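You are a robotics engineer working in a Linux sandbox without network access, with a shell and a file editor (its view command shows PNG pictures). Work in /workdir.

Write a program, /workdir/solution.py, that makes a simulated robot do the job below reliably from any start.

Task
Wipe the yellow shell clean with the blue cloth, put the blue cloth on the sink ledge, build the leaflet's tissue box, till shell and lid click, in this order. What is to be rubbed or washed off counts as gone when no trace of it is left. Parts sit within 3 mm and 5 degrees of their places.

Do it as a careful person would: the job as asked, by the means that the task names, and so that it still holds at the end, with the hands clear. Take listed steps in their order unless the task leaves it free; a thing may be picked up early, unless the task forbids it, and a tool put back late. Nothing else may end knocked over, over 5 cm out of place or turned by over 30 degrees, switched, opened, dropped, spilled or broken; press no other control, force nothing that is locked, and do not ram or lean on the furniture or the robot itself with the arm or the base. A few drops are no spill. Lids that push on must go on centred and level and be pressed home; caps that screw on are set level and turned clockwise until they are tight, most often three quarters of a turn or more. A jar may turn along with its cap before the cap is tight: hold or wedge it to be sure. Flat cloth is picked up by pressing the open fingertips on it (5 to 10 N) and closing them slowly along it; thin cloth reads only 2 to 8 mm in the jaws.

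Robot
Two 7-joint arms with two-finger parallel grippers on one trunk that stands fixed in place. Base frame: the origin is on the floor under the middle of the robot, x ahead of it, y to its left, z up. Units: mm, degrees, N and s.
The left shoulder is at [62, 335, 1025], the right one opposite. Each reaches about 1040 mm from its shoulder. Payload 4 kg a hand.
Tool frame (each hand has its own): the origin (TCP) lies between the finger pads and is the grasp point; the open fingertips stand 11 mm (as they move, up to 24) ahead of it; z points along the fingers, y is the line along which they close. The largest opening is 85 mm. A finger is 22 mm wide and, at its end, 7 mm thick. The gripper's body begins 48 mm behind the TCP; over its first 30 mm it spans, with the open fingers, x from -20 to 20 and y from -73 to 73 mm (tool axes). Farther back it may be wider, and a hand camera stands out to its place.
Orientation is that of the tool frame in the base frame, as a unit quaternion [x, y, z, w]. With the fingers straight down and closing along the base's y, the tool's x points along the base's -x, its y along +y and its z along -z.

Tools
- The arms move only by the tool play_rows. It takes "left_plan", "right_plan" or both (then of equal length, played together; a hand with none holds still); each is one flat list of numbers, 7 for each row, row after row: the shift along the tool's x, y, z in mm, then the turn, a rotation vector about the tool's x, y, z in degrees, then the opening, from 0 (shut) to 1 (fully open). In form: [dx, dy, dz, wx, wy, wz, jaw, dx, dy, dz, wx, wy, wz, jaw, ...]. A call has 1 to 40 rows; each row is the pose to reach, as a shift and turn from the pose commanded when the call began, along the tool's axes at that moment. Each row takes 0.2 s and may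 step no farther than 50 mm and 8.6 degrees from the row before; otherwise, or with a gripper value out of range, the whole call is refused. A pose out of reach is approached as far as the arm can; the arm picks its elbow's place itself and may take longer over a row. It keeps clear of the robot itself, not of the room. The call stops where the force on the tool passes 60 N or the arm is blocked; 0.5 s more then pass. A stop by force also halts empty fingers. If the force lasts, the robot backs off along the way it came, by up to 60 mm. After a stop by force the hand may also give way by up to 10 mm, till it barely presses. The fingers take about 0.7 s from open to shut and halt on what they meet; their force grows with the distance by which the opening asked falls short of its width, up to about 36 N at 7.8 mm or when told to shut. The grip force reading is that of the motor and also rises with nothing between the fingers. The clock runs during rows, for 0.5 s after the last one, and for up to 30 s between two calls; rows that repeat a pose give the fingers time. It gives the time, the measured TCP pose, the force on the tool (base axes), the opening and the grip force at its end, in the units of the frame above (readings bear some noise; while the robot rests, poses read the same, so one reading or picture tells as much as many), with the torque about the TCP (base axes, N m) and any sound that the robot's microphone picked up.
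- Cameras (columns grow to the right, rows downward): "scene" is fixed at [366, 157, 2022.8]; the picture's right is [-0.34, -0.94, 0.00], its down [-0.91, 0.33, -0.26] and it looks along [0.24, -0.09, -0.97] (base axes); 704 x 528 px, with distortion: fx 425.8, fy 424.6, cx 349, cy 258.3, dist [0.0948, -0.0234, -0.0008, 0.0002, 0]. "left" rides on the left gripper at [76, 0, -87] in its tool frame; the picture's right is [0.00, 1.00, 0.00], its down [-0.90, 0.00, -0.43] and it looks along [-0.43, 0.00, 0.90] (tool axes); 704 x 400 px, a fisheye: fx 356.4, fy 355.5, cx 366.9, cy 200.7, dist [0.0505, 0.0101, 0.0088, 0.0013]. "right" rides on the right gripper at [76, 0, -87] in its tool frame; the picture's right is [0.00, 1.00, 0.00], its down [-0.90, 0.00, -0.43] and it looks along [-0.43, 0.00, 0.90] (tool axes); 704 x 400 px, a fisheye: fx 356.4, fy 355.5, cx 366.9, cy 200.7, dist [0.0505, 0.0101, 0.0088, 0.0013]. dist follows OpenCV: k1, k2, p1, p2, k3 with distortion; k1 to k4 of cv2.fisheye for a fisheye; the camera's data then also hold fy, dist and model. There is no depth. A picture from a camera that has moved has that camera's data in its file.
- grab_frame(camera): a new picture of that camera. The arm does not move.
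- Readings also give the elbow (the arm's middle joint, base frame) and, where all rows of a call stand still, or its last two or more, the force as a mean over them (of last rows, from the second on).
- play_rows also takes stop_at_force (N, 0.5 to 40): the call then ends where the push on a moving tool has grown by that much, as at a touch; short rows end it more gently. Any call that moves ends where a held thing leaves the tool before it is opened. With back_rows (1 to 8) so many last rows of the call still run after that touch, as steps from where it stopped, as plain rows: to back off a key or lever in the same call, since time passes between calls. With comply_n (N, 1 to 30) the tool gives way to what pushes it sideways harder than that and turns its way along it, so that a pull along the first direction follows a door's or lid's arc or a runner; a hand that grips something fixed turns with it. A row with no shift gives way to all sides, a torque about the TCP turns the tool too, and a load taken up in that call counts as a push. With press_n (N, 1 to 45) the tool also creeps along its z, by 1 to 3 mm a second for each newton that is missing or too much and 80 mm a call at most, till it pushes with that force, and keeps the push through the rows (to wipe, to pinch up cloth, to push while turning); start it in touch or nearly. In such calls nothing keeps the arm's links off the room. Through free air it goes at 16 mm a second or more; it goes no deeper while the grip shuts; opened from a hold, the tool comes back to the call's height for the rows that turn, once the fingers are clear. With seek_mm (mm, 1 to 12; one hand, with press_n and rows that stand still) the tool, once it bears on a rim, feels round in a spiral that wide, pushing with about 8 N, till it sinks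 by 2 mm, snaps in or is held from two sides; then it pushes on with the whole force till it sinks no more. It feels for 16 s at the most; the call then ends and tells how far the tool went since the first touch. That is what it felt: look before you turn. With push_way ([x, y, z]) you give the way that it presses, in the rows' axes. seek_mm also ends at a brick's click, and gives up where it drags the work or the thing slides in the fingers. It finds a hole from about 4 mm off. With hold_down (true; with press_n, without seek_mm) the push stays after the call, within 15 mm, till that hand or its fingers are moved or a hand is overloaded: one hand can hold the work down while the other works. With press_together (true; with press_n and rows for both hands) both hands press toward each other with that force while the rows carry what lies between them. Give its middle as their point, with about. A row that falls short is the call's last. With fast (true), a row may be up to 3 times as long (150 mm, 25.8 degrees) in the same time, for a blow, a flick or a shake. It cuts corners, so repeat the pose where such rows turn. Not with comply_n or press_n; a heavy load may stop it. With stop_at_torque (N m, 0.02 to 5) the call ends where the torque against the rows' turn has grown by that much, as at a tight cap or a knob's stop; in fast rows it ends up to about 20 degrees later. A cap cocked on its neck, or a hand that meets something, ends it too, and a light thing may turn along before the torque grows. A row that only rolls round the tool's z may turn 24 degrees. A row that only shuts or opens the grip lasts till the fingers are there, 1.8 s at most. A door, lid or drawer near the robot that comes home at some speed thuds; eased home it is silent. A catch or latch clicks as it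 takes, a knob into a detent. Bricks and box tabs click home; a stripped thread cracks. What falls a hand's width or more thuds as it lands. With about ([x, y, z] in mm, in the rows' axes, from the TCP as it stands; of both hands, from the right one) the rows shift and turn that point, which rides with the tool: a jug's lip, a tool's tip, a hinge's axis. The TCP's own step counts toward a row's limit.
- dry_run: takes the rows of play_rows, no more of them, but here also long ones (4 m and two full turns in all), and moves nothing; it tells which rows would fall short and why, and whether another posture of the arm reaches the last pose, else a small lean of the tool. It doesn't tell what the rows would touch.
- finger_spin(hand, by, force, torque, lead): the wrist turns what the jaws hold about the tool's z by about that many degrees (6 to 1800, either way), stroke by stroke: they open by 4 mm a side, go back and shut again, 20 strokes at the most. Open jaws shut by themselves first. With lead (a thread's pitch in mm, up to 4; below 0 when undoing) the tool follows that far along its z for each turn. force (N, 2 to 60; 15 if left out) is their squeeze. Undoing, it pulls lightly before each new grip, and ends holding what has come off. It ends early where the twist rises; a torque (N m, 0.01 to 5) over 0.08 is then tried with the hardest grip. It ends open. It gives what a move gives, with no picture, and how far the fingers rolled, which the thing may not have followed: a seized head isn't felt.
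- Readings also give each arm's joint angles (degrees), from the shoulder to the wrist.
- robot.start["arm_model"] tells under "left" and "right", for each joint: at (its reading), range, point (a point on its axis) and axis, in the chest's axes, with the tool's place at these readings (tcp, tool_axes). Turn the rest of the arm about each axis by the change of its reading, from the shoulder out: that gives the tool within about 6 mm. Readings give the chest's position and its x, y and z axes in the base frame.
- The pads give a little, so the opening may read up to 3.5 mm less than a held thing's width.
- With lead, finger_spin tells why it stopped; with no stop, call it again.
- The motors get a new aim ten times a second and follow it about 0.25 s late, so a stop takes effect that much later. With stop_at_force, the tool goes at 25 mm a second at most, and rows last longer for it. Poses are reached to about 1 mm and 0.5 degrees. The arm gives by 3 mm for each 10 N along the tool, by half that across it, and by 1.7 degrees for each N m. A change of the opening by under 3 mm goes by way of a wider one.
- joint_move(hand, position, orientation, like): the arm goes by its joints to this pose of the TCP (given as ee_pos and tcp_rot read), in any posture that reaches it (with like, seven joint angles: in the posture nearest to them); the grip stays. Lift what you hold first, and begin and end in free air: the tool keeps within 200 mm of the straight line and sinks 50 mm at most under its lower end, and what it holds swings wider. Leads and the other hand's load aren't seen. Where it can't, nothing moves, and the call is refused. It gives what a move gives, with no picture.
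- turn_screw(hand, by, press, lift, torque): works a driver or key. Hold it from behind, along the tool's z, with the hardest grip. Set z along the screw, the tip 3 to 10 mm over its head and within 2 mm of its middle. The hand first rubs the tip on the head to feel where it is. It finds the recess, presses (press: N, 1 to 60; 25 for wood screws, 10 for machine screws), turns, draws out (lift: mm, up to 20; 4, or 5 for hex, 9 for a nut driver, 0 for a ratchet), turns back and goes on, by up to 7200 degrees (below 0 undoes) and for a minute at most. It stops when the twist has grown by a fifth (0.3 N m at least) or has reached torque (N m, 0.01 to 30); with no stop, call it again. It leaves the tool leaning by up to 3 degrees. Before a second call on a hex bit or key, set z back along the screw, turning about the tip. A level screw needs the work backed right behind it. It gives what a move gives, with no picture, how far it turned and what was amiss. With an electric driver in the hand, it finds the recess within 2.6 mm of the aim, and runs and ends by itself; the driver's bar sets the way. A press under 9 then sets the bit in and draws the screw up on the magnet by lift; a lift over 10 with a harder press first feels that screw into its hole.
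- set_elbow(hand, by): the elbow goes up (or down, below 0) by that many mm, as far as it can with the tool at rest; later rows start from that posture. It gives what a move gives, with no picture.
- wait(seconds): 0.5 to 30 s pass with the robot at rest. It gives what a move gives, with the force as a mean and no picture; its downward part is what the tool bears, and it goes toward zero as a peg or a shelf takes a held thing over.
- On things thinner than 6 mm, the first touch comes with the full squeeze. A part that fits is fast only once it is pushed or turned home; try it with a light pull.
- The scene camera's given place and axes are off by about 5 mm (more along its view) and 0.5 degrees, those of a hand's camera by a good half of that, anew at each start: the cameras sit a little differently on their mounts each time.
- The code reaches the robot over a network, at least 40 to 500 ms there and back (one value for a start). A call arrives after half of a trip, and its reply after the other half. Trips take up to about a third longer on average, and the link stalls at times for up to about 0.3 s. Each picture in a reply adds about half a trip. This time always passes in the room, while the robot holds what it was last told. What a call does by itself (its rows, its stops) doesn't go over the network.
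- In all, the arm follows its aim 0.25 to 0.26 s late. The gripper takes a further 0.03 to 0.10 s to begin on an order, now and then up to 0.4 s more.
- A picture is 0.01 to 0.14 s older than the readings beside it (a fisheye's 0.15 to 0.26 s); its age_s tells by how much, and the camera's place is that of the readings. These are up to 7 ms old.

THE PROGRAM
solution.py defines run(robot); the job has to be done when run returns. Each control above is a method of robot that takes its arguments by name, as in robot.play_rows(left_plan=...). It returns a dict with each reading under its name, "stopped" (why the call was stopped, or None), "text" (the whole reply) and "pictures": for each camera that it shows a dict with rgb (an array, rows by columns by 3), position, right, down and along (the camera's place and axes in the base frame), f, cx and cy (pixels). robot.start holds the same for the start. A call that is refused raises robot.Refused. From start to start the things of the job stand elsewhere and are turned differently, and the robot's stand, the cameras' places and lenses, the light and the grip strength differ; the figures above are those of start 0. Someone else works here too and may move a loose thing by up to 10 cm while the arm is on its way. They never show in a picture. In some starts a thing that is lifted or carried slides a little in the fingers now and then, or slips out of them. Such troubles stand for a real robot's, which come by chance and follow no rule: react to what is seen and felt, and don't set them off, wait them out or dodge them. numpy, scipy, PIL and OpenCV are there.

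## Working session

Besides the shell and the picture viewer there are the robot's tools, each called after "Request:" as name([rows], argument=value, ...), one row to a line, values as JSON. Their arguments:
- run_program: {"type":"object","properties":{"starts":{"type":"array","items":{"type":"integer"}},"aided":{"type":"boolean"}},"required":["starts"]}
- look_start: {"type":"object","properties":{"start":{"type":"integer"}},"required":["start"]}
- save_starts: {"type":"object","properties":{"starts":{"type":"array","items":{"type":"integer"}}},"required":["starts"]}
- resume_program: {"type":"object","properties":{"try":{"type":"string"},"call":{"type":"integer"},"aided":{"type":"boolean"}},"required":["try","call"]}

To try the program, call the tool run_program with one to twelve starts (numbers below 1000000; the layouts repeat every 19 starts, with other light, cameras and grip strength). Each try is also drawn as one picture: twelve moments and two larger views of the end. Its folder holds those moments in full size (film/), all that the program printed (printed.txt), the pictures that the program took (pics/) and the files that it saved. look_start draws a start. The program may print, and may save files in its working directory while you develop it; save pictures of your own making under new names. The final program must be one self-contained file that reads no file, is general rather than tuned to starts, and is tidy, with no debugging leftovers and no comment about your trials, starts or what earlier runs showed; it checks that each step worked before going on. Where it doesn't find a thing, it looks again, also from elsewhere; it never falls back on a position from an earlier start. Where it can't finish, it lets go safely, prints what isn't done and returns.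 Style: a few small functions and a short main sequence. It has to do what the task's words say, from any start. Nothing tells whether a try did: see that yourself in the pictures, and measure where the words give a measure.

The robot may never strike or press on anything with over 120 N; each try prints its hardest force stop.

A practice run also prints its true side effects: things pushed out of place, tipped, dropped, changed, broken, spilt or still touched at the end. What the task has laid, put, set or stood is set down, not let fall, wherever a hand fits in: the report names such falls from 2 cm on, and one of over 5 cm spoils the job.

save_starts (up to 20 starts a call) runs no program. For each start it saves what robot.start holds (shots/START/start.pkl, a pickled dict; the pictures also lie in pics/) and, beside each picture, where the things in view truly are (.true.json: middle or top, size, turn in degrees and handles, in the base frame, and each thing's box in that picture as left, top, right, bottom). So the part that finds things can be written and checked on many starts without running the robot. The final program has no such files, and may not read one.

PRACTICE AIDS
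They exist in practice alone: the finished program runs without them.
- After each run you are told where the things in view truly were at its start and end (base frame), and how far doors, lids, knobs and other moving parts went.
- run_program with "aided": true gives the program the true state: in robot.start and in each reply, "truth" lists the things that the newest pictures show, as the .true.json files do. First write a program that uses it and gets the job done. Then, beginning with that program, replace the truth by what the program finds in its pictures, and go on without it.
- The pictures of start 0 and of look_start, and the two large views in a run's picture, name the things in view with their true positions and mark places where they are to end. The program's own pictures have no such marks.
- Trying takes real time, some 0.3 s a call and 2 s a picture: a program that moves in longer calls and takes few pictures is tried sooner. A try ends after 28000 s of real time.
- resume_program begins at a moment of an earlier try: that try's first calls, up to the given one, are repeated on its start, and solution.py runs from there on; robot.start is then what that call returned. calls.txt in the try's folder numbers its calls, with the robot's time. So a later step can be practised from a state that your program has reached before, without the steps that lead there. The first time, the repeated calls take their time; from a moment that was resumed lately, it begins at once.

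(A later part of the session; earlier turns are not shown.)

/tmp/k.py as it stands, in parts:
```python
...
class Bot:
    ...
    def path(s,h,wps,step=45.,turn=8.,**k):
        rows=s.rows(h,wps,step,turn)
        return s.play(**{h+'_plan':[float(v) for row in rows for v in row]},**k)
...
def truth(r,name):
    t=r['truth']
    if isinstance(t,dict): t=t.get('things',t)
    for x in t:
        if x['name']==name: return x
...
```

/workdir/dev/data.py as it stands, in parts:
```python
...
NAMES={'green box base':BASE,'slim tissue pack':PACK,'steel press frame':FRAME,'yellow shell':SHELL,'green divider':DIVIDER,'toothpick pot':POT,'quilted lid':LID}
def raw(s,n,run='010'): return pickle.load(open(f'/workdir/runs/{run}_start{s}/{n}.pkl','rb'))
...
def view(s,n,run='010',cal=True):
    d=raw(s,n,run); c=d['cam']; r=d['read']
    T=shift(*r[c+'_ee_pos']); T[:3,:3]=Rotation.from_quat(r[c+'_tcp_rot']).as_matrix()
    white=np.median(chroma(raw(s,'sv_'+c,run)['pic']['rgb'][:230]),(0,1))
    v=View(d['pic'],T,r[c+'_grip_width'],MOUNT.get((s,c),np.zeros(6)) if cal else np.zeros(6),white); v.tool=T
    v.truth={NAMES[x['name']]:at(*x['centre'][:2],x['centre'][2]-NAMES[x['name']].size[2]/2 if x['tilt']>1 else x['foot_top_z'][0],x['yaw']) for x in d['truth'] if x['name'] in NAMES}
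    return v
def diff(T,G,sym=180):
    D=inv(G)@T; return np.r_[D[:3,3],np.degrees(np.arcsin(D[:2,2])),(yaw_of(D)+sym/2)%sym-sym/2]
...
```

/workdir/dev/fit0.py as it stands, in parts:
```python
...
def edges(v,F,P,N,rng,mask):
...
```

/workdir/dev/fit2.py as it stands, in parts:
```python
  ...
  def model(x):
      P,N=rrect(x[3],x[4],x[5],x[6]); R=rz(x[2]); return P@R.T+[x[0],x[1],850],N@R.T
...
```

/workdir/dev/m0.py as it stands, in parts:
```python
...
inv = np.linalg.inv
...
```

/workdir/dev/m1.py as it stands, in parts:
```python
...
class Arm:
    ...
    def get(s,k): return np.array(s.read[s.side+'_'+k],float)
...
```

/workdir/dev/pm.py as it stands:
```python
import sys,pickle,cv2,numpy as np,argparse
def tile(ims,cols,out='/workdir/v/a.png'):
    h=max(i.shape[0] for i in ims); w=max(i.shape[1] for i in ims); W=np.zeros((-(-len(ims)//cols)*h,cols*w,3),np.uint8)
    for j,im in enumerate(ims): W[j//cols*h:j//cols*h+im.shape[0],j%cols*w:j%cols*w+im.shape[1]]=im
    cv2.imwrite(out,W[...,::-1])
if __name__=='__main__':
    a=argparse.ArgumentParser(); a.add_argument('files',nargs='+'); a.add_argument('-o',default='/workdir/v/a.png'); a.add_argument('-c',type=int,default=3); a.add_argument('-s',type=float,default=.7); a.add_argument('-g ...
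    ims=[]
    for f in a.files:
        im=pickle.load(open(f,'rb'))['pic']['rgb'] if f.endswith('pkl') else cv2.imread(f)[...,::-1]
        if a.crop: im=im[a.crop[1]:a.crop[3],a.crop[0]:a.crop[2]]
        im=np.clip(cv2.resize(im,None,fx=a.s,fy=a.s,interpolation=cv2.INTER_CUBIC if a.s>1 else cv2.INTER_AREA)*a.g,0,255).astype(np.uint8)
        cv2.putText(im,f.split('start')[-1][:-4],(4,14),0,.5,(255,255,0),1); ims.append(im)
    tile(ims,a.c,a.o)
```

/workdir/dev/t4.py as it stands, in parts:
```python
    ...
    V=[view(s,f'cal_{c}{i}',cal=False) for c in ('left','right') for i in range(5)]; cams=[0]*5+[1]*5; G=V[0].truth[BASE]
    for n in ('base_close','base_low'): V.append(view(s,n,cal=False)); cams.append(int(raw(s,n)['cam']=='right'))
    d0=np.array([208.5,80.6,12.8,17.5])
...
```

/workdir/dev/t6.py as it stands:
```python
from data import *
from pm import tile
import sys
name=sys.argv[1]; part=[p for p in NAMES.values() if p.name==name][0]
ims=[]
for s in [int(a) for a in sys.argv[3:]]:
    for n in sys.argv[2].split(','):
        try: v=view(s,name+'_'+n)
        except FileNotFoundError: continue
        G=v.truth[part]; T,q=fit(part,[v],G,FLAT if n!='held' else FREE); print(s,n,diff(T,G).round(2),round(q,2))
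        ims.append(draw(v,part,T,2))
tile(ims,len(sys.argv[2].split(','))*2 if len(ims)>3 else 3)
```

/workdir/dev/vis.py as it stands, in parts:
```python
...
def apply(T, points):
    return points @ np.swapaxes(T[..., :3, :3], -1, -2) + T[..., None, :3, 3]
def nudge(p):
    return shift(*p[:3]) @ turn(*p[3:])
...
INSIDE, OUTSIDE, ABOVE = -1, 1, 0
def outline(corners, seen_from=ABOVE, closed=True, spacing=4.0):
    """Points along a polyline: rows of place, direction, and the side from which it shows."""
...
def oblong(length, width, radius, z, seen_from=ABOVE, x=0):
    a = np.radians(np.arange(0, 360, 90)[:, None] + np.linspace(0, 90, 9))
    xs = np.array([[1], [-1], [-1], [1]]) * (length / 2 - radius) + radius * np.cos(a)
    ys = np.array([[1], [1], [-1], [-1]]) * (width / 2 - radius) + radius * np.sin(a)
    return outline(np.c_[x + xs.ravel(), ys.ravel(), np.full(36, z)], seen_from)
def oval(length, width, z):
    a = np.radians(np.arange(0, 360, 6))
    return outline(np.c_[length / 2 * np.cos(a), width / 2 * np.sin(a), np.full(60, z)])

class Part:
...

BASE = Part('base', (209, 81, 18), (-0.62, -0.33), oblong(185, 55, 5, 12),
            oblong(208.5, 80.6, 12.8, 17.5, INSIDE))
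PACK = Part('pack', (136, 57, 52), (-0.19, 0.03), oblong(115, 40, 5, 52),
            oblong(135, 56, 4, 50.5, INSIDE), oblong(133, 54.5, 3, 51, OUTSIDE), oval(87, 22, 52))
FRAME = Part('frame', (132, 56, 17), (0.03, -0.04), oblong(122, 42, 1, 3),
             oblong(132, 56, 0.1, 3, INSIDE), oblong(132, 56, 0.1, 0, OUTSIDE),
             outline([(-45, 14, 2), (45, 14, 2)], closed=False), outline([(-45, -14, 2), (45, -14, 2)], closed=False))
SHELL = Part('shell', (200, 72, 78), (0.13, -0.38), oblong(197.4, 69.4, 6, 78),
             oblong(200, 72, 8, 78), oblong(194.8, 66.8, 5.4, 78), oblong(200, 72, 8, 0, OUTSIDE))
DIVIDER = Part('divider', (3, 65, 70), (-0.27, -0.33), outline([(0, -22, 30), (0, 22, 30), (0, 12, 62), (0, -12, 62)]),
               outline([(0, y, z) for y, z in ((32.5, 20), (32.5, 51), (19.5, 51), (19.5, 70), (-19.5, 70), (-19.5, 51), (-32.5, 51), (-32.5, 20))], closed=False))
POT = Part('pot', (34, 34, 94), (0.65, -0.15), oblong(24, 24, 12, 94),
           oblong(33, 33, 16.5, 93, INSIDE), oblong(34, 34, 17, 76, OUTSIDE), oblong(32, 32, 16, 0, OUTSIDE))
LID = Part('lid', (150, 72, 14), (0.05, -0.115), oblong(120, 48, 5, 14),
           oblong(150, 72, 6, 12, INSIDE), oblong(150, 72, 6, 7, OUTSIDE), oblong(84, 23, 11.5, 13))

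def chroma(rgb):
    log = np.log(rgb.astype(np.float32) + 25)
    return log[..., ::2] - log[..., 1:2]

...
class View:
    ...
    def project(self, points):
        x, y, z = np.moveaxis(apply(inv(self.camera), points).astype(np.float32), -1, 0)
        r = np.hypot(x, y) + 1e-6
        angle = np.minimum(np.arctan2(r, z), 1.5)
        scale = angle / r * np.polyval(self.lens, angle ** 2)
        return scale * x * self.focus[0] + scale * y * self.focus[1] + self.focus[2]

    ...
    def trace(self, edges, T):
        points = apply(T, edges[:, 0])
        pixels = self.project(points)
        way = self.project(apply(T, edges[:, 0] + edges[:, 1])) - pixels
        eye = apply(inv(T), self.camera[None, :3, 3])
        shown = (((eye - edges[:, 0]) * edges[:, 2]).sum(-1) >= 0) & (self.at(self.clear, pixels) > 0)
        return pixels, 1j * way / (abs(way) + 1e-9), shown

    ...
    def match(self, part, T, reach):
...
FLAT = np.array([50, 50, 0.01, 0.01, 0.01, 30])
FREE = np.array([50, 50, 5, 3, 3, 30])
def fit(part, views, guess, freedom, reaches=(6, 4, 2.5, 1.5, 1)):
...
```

View /workdir/v/a.png

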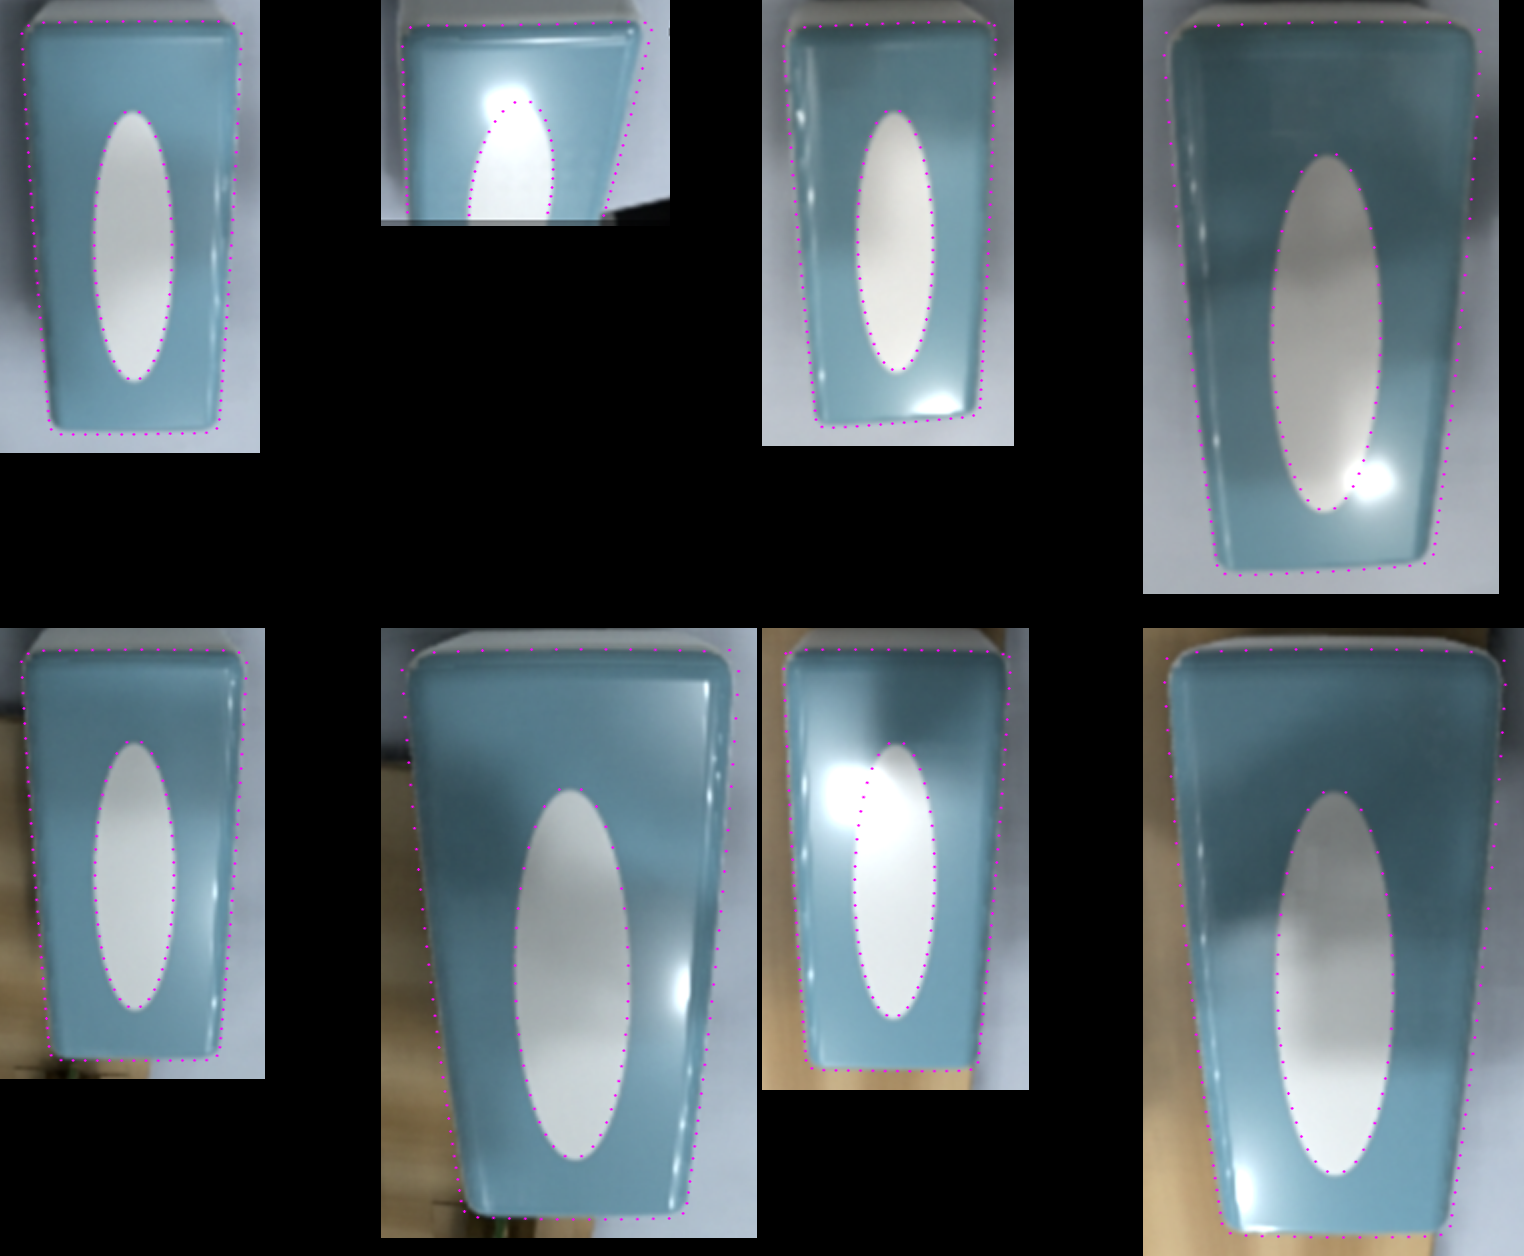

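```bash
cd /workdir/dev; cat > t7.py <<'EOF'
from data import *
import glob,sys
def groups(part,maxd=330):
    out=[]
    for s in S:
        G={}
        for f in sorted(glob.glob(f'/workdir/runs/010_start{s}/*.pkl')):
            n=os.path.basename(f)[:-4]
            if n.endswith('held') and not n.startswith(part.name): continue
            d=raw(s,n); t=[x for x in d['truth'] if NAMES.get(x['name']) is part]
            if not t or (t[0]['tilt']>1): continue
            if norm(np.array(d['pic']['position'])-t[0]['centre'])>maxd: continue
            v=view(s,n); v.name=n
            if v.trace(part.edges,v.truth[part])[2].mean()<.2: continue
            G.setdefault((tuple(t[0]['centre']),n.endswith('held')),[]).append(v)
        out+=[(s,k[1],V) for k,V in G.items()]
    return out
def dims(part,model,d0,gs,sd=2.):
    d=np.array(d0,float); T=[g[2][0].truth[part] for g in gs]; n=len(d)
    for reach in (4,2.5,1.5,1,1):
        part.edges=model(d); E=part.edges[:,0]; D=[]
        for k in range(n):
            e=model(d+np.eye(n)[k]*.002)[:,0]; D.append((e-E)/.002 if len(e)==len(E) else (E-model(d-np.eye(n)[k]*.002)[:,0])/.002)
        H=np.eye(n)/sd**2*20; b=(d-d0)/sd**2*20; Q=[]
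        for i,(s,held,V) in enumerate(gs):
            fr=FREE if held else FLAT
            T[i],q=fit(part,V,T[i],fr,(reach,reach)); Q.append(q)
            found=[v.match(part,T[i],reach) for v in V]
            def err(p):
                pts=apply(T[i]@nudge(p[:6]),E+np.tensordot(p[6:],D,1))
                return np.concatenate([((v.project(pts)-px)*nn.conj()).real*w for v,(px,nn,w,_) in zip(V,found)])
            e=err(np.zeros(6+n)); J=np.stack([(err(x)-e)/.05 for x in np.eye(6+n)*.05],1); w=1/(1+(e/(reach/2.5))**2)
            A=J.T*w@J; g=J.T*w@e; A[:6,:6]+=np.diag(fr**-2.); K=A[6:,:6]@inv(A[:6,:6])
            H+=A[6:,6:]-K@A[:6,6:]; b+=g[6:]-K@g[:6]
        d-=np.linalg.solve(H,b)
    part.edges=model(d); err=np.array([diff(t,g[2][0].truth[part]) for t,g in zip(T,gs)])
    print(part.name,d.round(2),'q',np.round(np.percentile(Q,[0,25,50,100]),2),'rms',np.sqrt((err**2).mean(0)).round(2),'max',abs(err).max(0).round(1))
    return d
if __name__=='__main__':
    C=np.concatenate
    dims(PACK,lambda d:C([oblong(d[0],d[1],d[2],d[3],INSIDE),oblong(d[4],d[5],d[2],d[6],OUTSIDE),oval(d[7],d[8],d[9])]),[135,56,4,49,135,56,48,87,22,52],groups(PACK))
    dims(SHELL,lambda d:C([oblong(d[0],d[1],d[2],d[3]),oblong(d[4],d[5],d[6],d[7]),oblong(d[8],d[9],d[2],d[10],OUTSIDE)]),[200,72,8,78,194.8,66.8,5.4,78,200,72,0],groups(SHELL))
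    dims(LID,lambda d:C([oblong(d[0],d[1],d[2],d[3],INSIDE),oblong(d[4],d[5],d[2],d[6],OUTSIDE),oblong(d[7],d[8],d[8]/2,d[9])]),[150,72,6,12,150,72,7,84,23,13],groups(LID))
    dims(POT,lambda d:C([oblong(d[0],d[0],d[0]/2,d[1],INSIDE),oblong(d[2],d[2],d[2]/2,d[3],OUTSIDE),oblong(d[4],d[4],d[4]/2,d[5],OUTSIDE)]),[33,93,34,76,32,0],groups(POT))
    dims(FRAME,lambda d:C([oblong(d[0],d[1],.1,d[2],INSIDE),oblong(d[0],d[1],.1,d[3],OUTSIDE),outline([(-45,d[4],d[5]),(45,d[4],d[5])],closed=False),outline([(-45,-d[4],d[5]),(45,-d[4],d[5])],closed=False)]),[132,56,3,0,14,2],groups(FRAME))
    dims(DIVIDER,lambda d:outline([(0,y,z) for y,z in ((d[0],20),(d[0],d[1]),(d[2],d[1]),(d[2],d[3]),(-d[2],d[3]),(-d[2],d[1]),(-d[0],d[1]),(-d[0],20))],closed=False),[32.5,51,19.5,70],groups(DIVIDER))
EOF
time python t7.py
```

```text
pack [133.96  54.84   5.23  49.45 134.23  55.34  49.16  86.89  22.76  52.08] q [0.75 0.92 0.95 0.98] rms [0.37 0.41 0.24 0.16 0.22 0.26] max [1.  1.  0.8 0.4 0.7 0.5]
shell [199.87  71.7    8.11  77.17 194.18  65.9    5.24  78.24 198.73  71.13   0.16] q [0.73 0.77 0.84 0.9 ] rms [2.68 0.36 0.03 0.02 0.17 0.32] max [8.9 0.7 0.1 0.1 0.5 0.6]
lid [149.64  72.18   7.71  13.45 149.85  71.53   5.71  85.99  23.35  13.42] q [0.74 0.8  0.81 0.92] rms [0.33 0.32 0.58 0.4  0.93 0.23] max [1.  0.7 1.5 1.2 2.4 0.5]
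pot [33.54 90.48 34.23 72.62 33.35  1.02] q [0.62 0.78 0.82 0.93] rms [ 0.36  0.42  0.32  0.13  0.29 14.83] max [ 0.7  0.9  1.1  0.4  0.8 38.5]
frame [131.71  55.13   2.61   2.23  14.26   2.61] q [0.76 0.86 0.91 0.95] rms [0.41 0.39 0.52 0.48 1.28 0.23] max [1.3 0.8 1.5 1.6 3.5 0.6]
divider [32.29 50.26 19.93 70.13] q [0.38 0.69 0.72 0.81] rms [ 1.5  10.1   0.26  0.59  0.21  1.39] max [ 4.7 45.2  1.2  2.7  0.9  3.6]
real	0m32.844s
user	0m29.942s
sys	0m2.353s
```

```bash
cd /workdir/dev; python - <<'EOF'
s=open('vis.py').read()
a=s.index("BASE = Part("); b=s.index("def chroma")
s=s[:a]+'''BASE = Part('base', (209, 81, 18), (-0.62, -0.33), oblong(185, 55, 5, 12),
            oblong(208.6, 80.7, 12.7, 17.9, INSIDE))
PACK = Part('pack', (136, 57, 52), (-0.19, 0.03), oblong(115, 40, 5, 52),
            oblong(134.1, 55, 5.2, 49.4), oval(86.9, 22.8, 52.1))
FRAME = Part('frame', (132, 56, 17), (0.03, -0.04), oblong(122, 42, 1, 3),
             oblong(131.7, 55.1, 0.1, 2.5),
             outline([(-45, 14.2, 2.6), (45, 14.2, 2.6)], closed=False), outline([(-45, -14.2, 2.6), (45, -14.2, 2.6)], closed=False))
SHELL = Part('shell', (200, 72, 78), (0.13, -0.38), oblong(197.4, 69.4, 6, 78),
             oblong(199.9, 71.7, 8.1, 77.3), oblong(194.2, 65.9, 5.2, 78.2), oblong(199, 71.2, 8, 0, OUTSIDE))
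DIVIDER = Part('divider', (3, 65, 70), (-0.27, -0.33), outline([(0, -22, 30), (0, 22, 30), (0, 12, 62), (0, -12, 62)]),
               outline([(0, y, z) for y, z in ((32.3, 20), (32.3, 50.3), (20, 50.3), (20, 70), (-20, 70), (-20, 50.3), (-32.3, 50.3), (-32.3, 20))], closed=False))
POT = Part('pot', (34, 34, 94), (0.65, -0.15), oblong(24, 24, 12, 94),
           oblong(33.5, 33.5, 16.75, 90.5, INSIDE), oblong(34.2, 34.2, 17.1, 72.6, OUTSIDE), oblong(33.3, 33.3, 16.6, 1, OUTSIDE))
LID = Part('lid', (150, 72, 14), (0.05, -0.115), oblong(120, 48, 5, 14),
           oblong(149.7, 72.1, 7.7, 13.4, INSIDE), oblong(149.8, 71.6, 7.7, 5.8, OUTSIDE), oblong(86, 23.3, 11.6, 13.4))

'''+s[b:]
open('vis.py','w').write(s)
EOF
python t6.py frame close,low,held 0 3 8 15; cp ../v/a.png ../v/b.png;  python t6.py divider face,side,close,low 0 3 8 15
```

```text
0 close [ 0.55 -0.26  0.    0.   -0.    0.18] 0.96
0 low [-0.36 -0.49  0.   -0.   -0.    0.24] 0.85
0 held [-0.03 -0.27  1.88  1.19 -1.48  0.29] 0.8
3 close [ 0.57 -0.    0.    0.   -0.    0.05] 0.94
3 low [-0.09  0.15  0.    0.    0.    0.04] 0.87
3 held [-0.24 -0.25  0.92  0.87  0.57 -0.04] 0.95
8 close [ 0.32 -0.61 -0.    0.    0.   -0.18] 0.96
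8 low [ 0.1  -0.73 -0.    0.    0.   -0.24] 0.86
8 held [-0.17 -0.08  0.56  0.1  -0.9  -0.43] 0.78
15 close [ 0.14 -0.2  -0.    0.    0.    0.03] 0.96
15 low [-0.31 -0.27 -0.    0.    0.    0.05] 0.89
15 held [ 0.26 -0.51  0.21 -0.05 -0.37  0.21] 0.95
0 face [-1.82  0.09  0.   -0.   -0.    0.29] 0.72
0 side [ 0.41 -1.43  0.    0.    0.   -2.19] 0.6
0 close [ 0.06 -7.6   0.    0.   -0.   -2.42] 0.58
0 low [ 0.62 -7.05  0.   -0.   -0.   -1.5 ] 0.59
3 face [ 0.46 -0.66  0.    0.    0.   -2.76] 0.67
3 side [ 0.95 -1.75  0.    0.    0.   -2.57] 0.65
3 close [-1.28 30.48 -0.    0.   -0.   -1.34] 0.66
3 low [-0.83 46.71 -0.    0.    0.   -0.22] 0.57
8 face [-0.82  0.02  0.   -0.   -0.   -0.43] 0.52
8 side [ 0.88 -1.46  0.    0.    0.   -2.49] 0.65
8 close [ 1.55  6.84 -0.   -0.    0.   -0.32] 0.81
8 low [-1.39 -9.2  -0.    0.   -0.   -0.24] 0.8
15 face [-0.1   0.39  0.   -0.   -0.    0.07] 0.74
15 side [ 0.57 -1.2   0.    0.    0.   -2.19] 0.66
15 close [  1.04 -19.57   0.    -0.    -0.    -1.73] 0.43
15 low [  0.89 -44.48   0.    -0.    -0.    -1.78] 0.28
```

View /workdir/v/b.png

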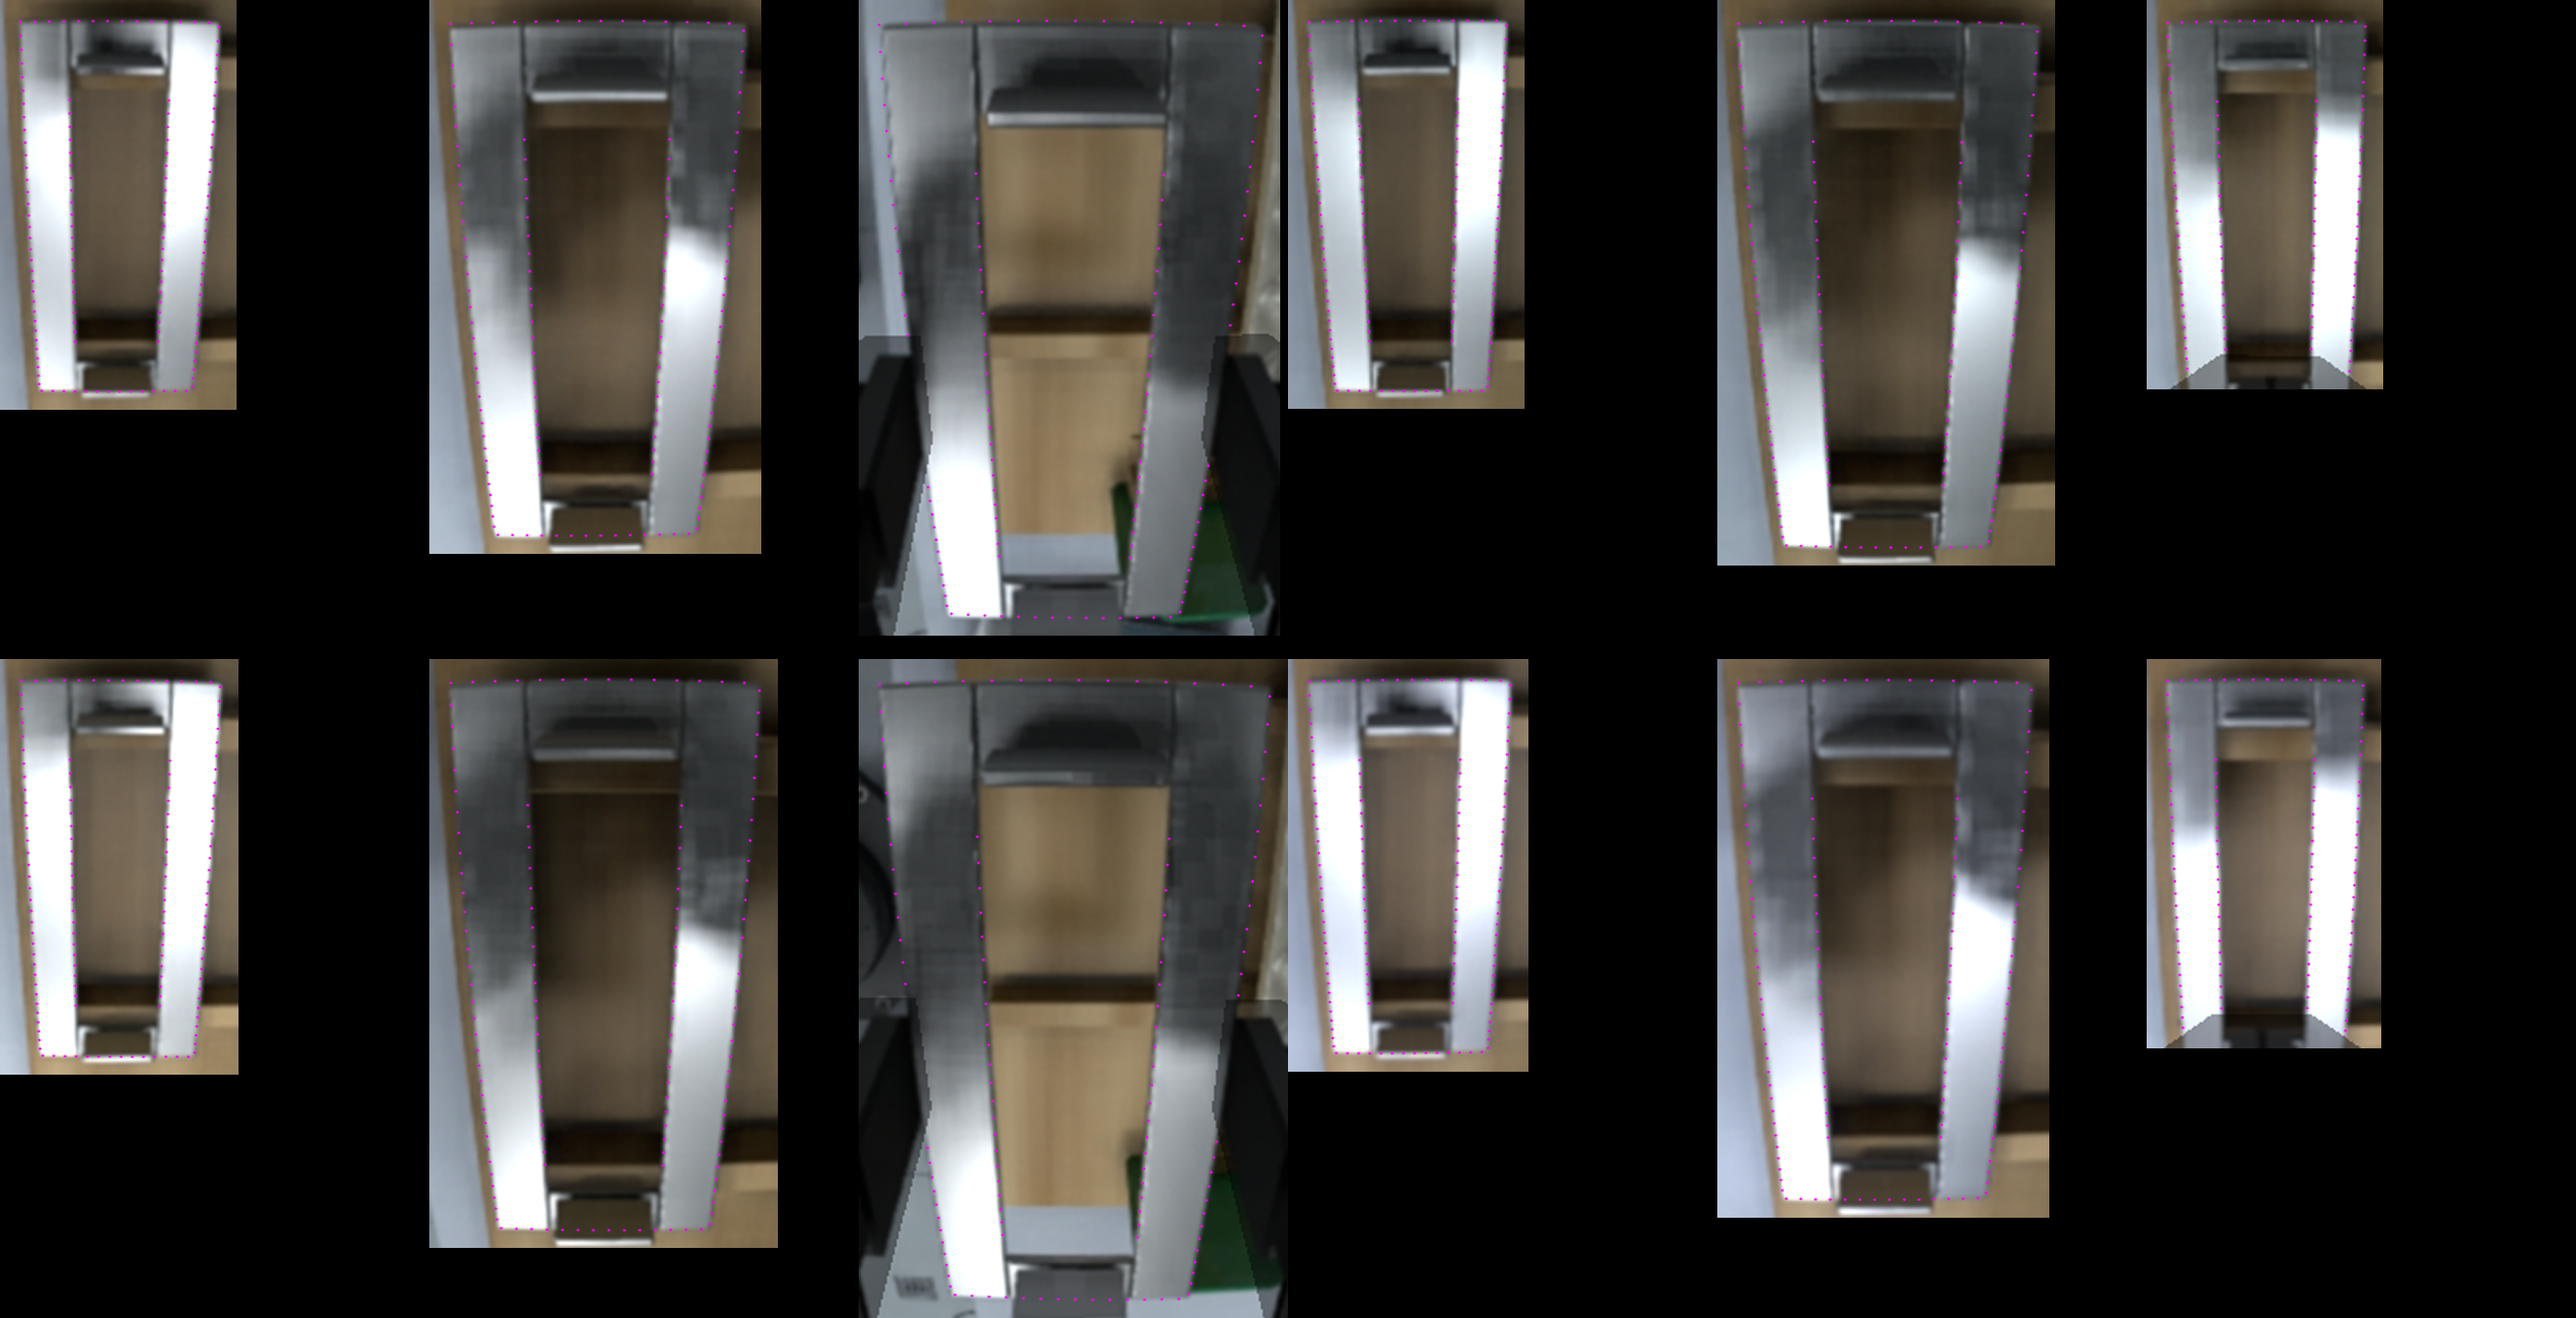

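View /workdir/v/a.png

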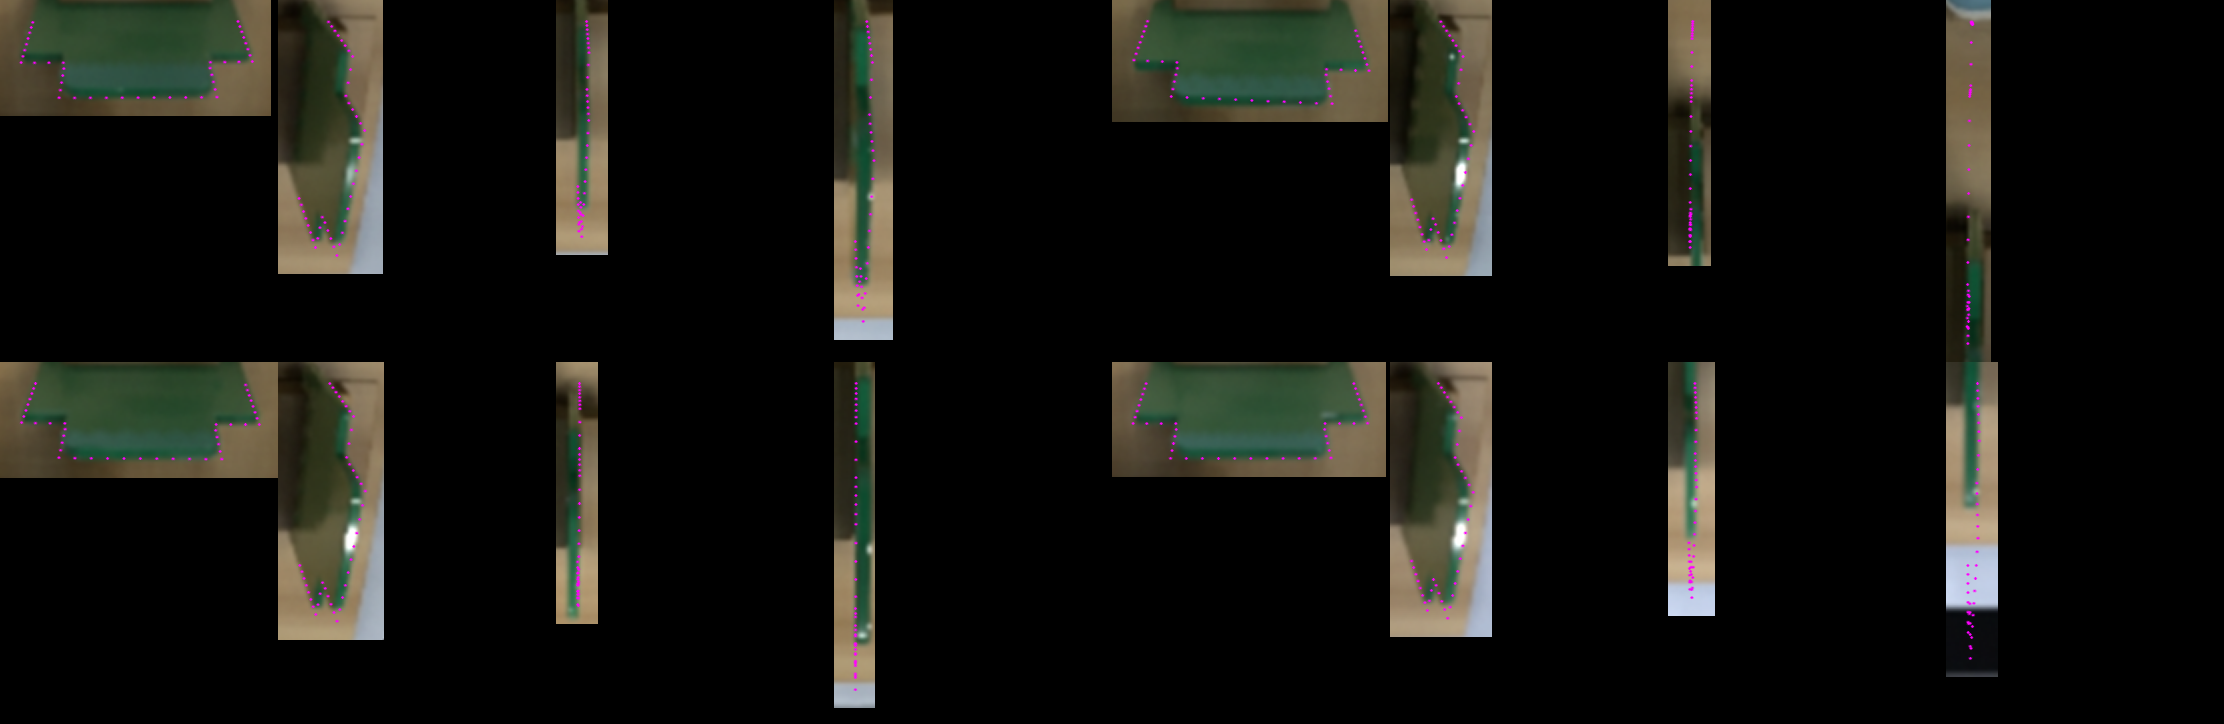

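```bash
cd /workdir/dev; cat > t8.py <<'EOF'
from data import *
from pm import tile
def rect(v,T,z,xr=(-110,110),yr=(-45,45),k=6,gain=1.5):
    xs=np.arange(xr[0],xr[1],1/k); ys=np.arange(yr[1],yr[0],-1/k); X,Y=np.meshgrid(xs,ys)
    p=v.project(apply(T,np.stack([X,Y,0*X+z],-1).reshape(-1,3))).reshape(X.shape)
    im=np.clip(cv2.remap(v.rgb,np.float32(p.real),np.float32(p.imag),cv2.INTER_CUBIC)*gain,0,255).astype(np.uint8)
    for x in range(-110,111,5):
        u=int((x-xr[0])*k); cv2.line(im,(u,0),(u,14 if x%10==0 else 7),(255,0,255),1)
        if x%20==0: cv2.putText(im,str(x),(u-10,28),0,.45,(255,0,255),1)
    for y in range(-40,41,5):
        u=int((yr[1]-y)*k); cv2.line(im,(0,u),(14 if y%10==0 else 7,u),(255,0,255),1)
    return im
if __name__=='__main__':
  ims=[]
  for s,n,part,z in ((0,'base_low',BASE,8),(8,'base_low',BASE,8),(0,'shell_low',SHELL,78)):
    v=view(s,n); T,q=fit(part,[v,view(s,n.replace('low','close'))],v.truth[part],FLAT); ims.append(rect(v,T,z,k=5)); print(diff(T,v.truth[part]).round(2),(inv(T)@v.camera)[:3,3])
  tile(ims,1)
EOF
python t8.py
```

```text
[ 0.55 -0.21  0.    0.   -0.   -0.07] [-67.80588119  13.78629618 142.90311782]
[-0.6   0.03  0.    0.   -0.   -0.58] [ 77.91036664  -0.25745746 132.53664899]
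[ 0.41 -0.07 -0.    0.    0.    0.39] [-77.39096074   5.00629971 197.35606078]
```

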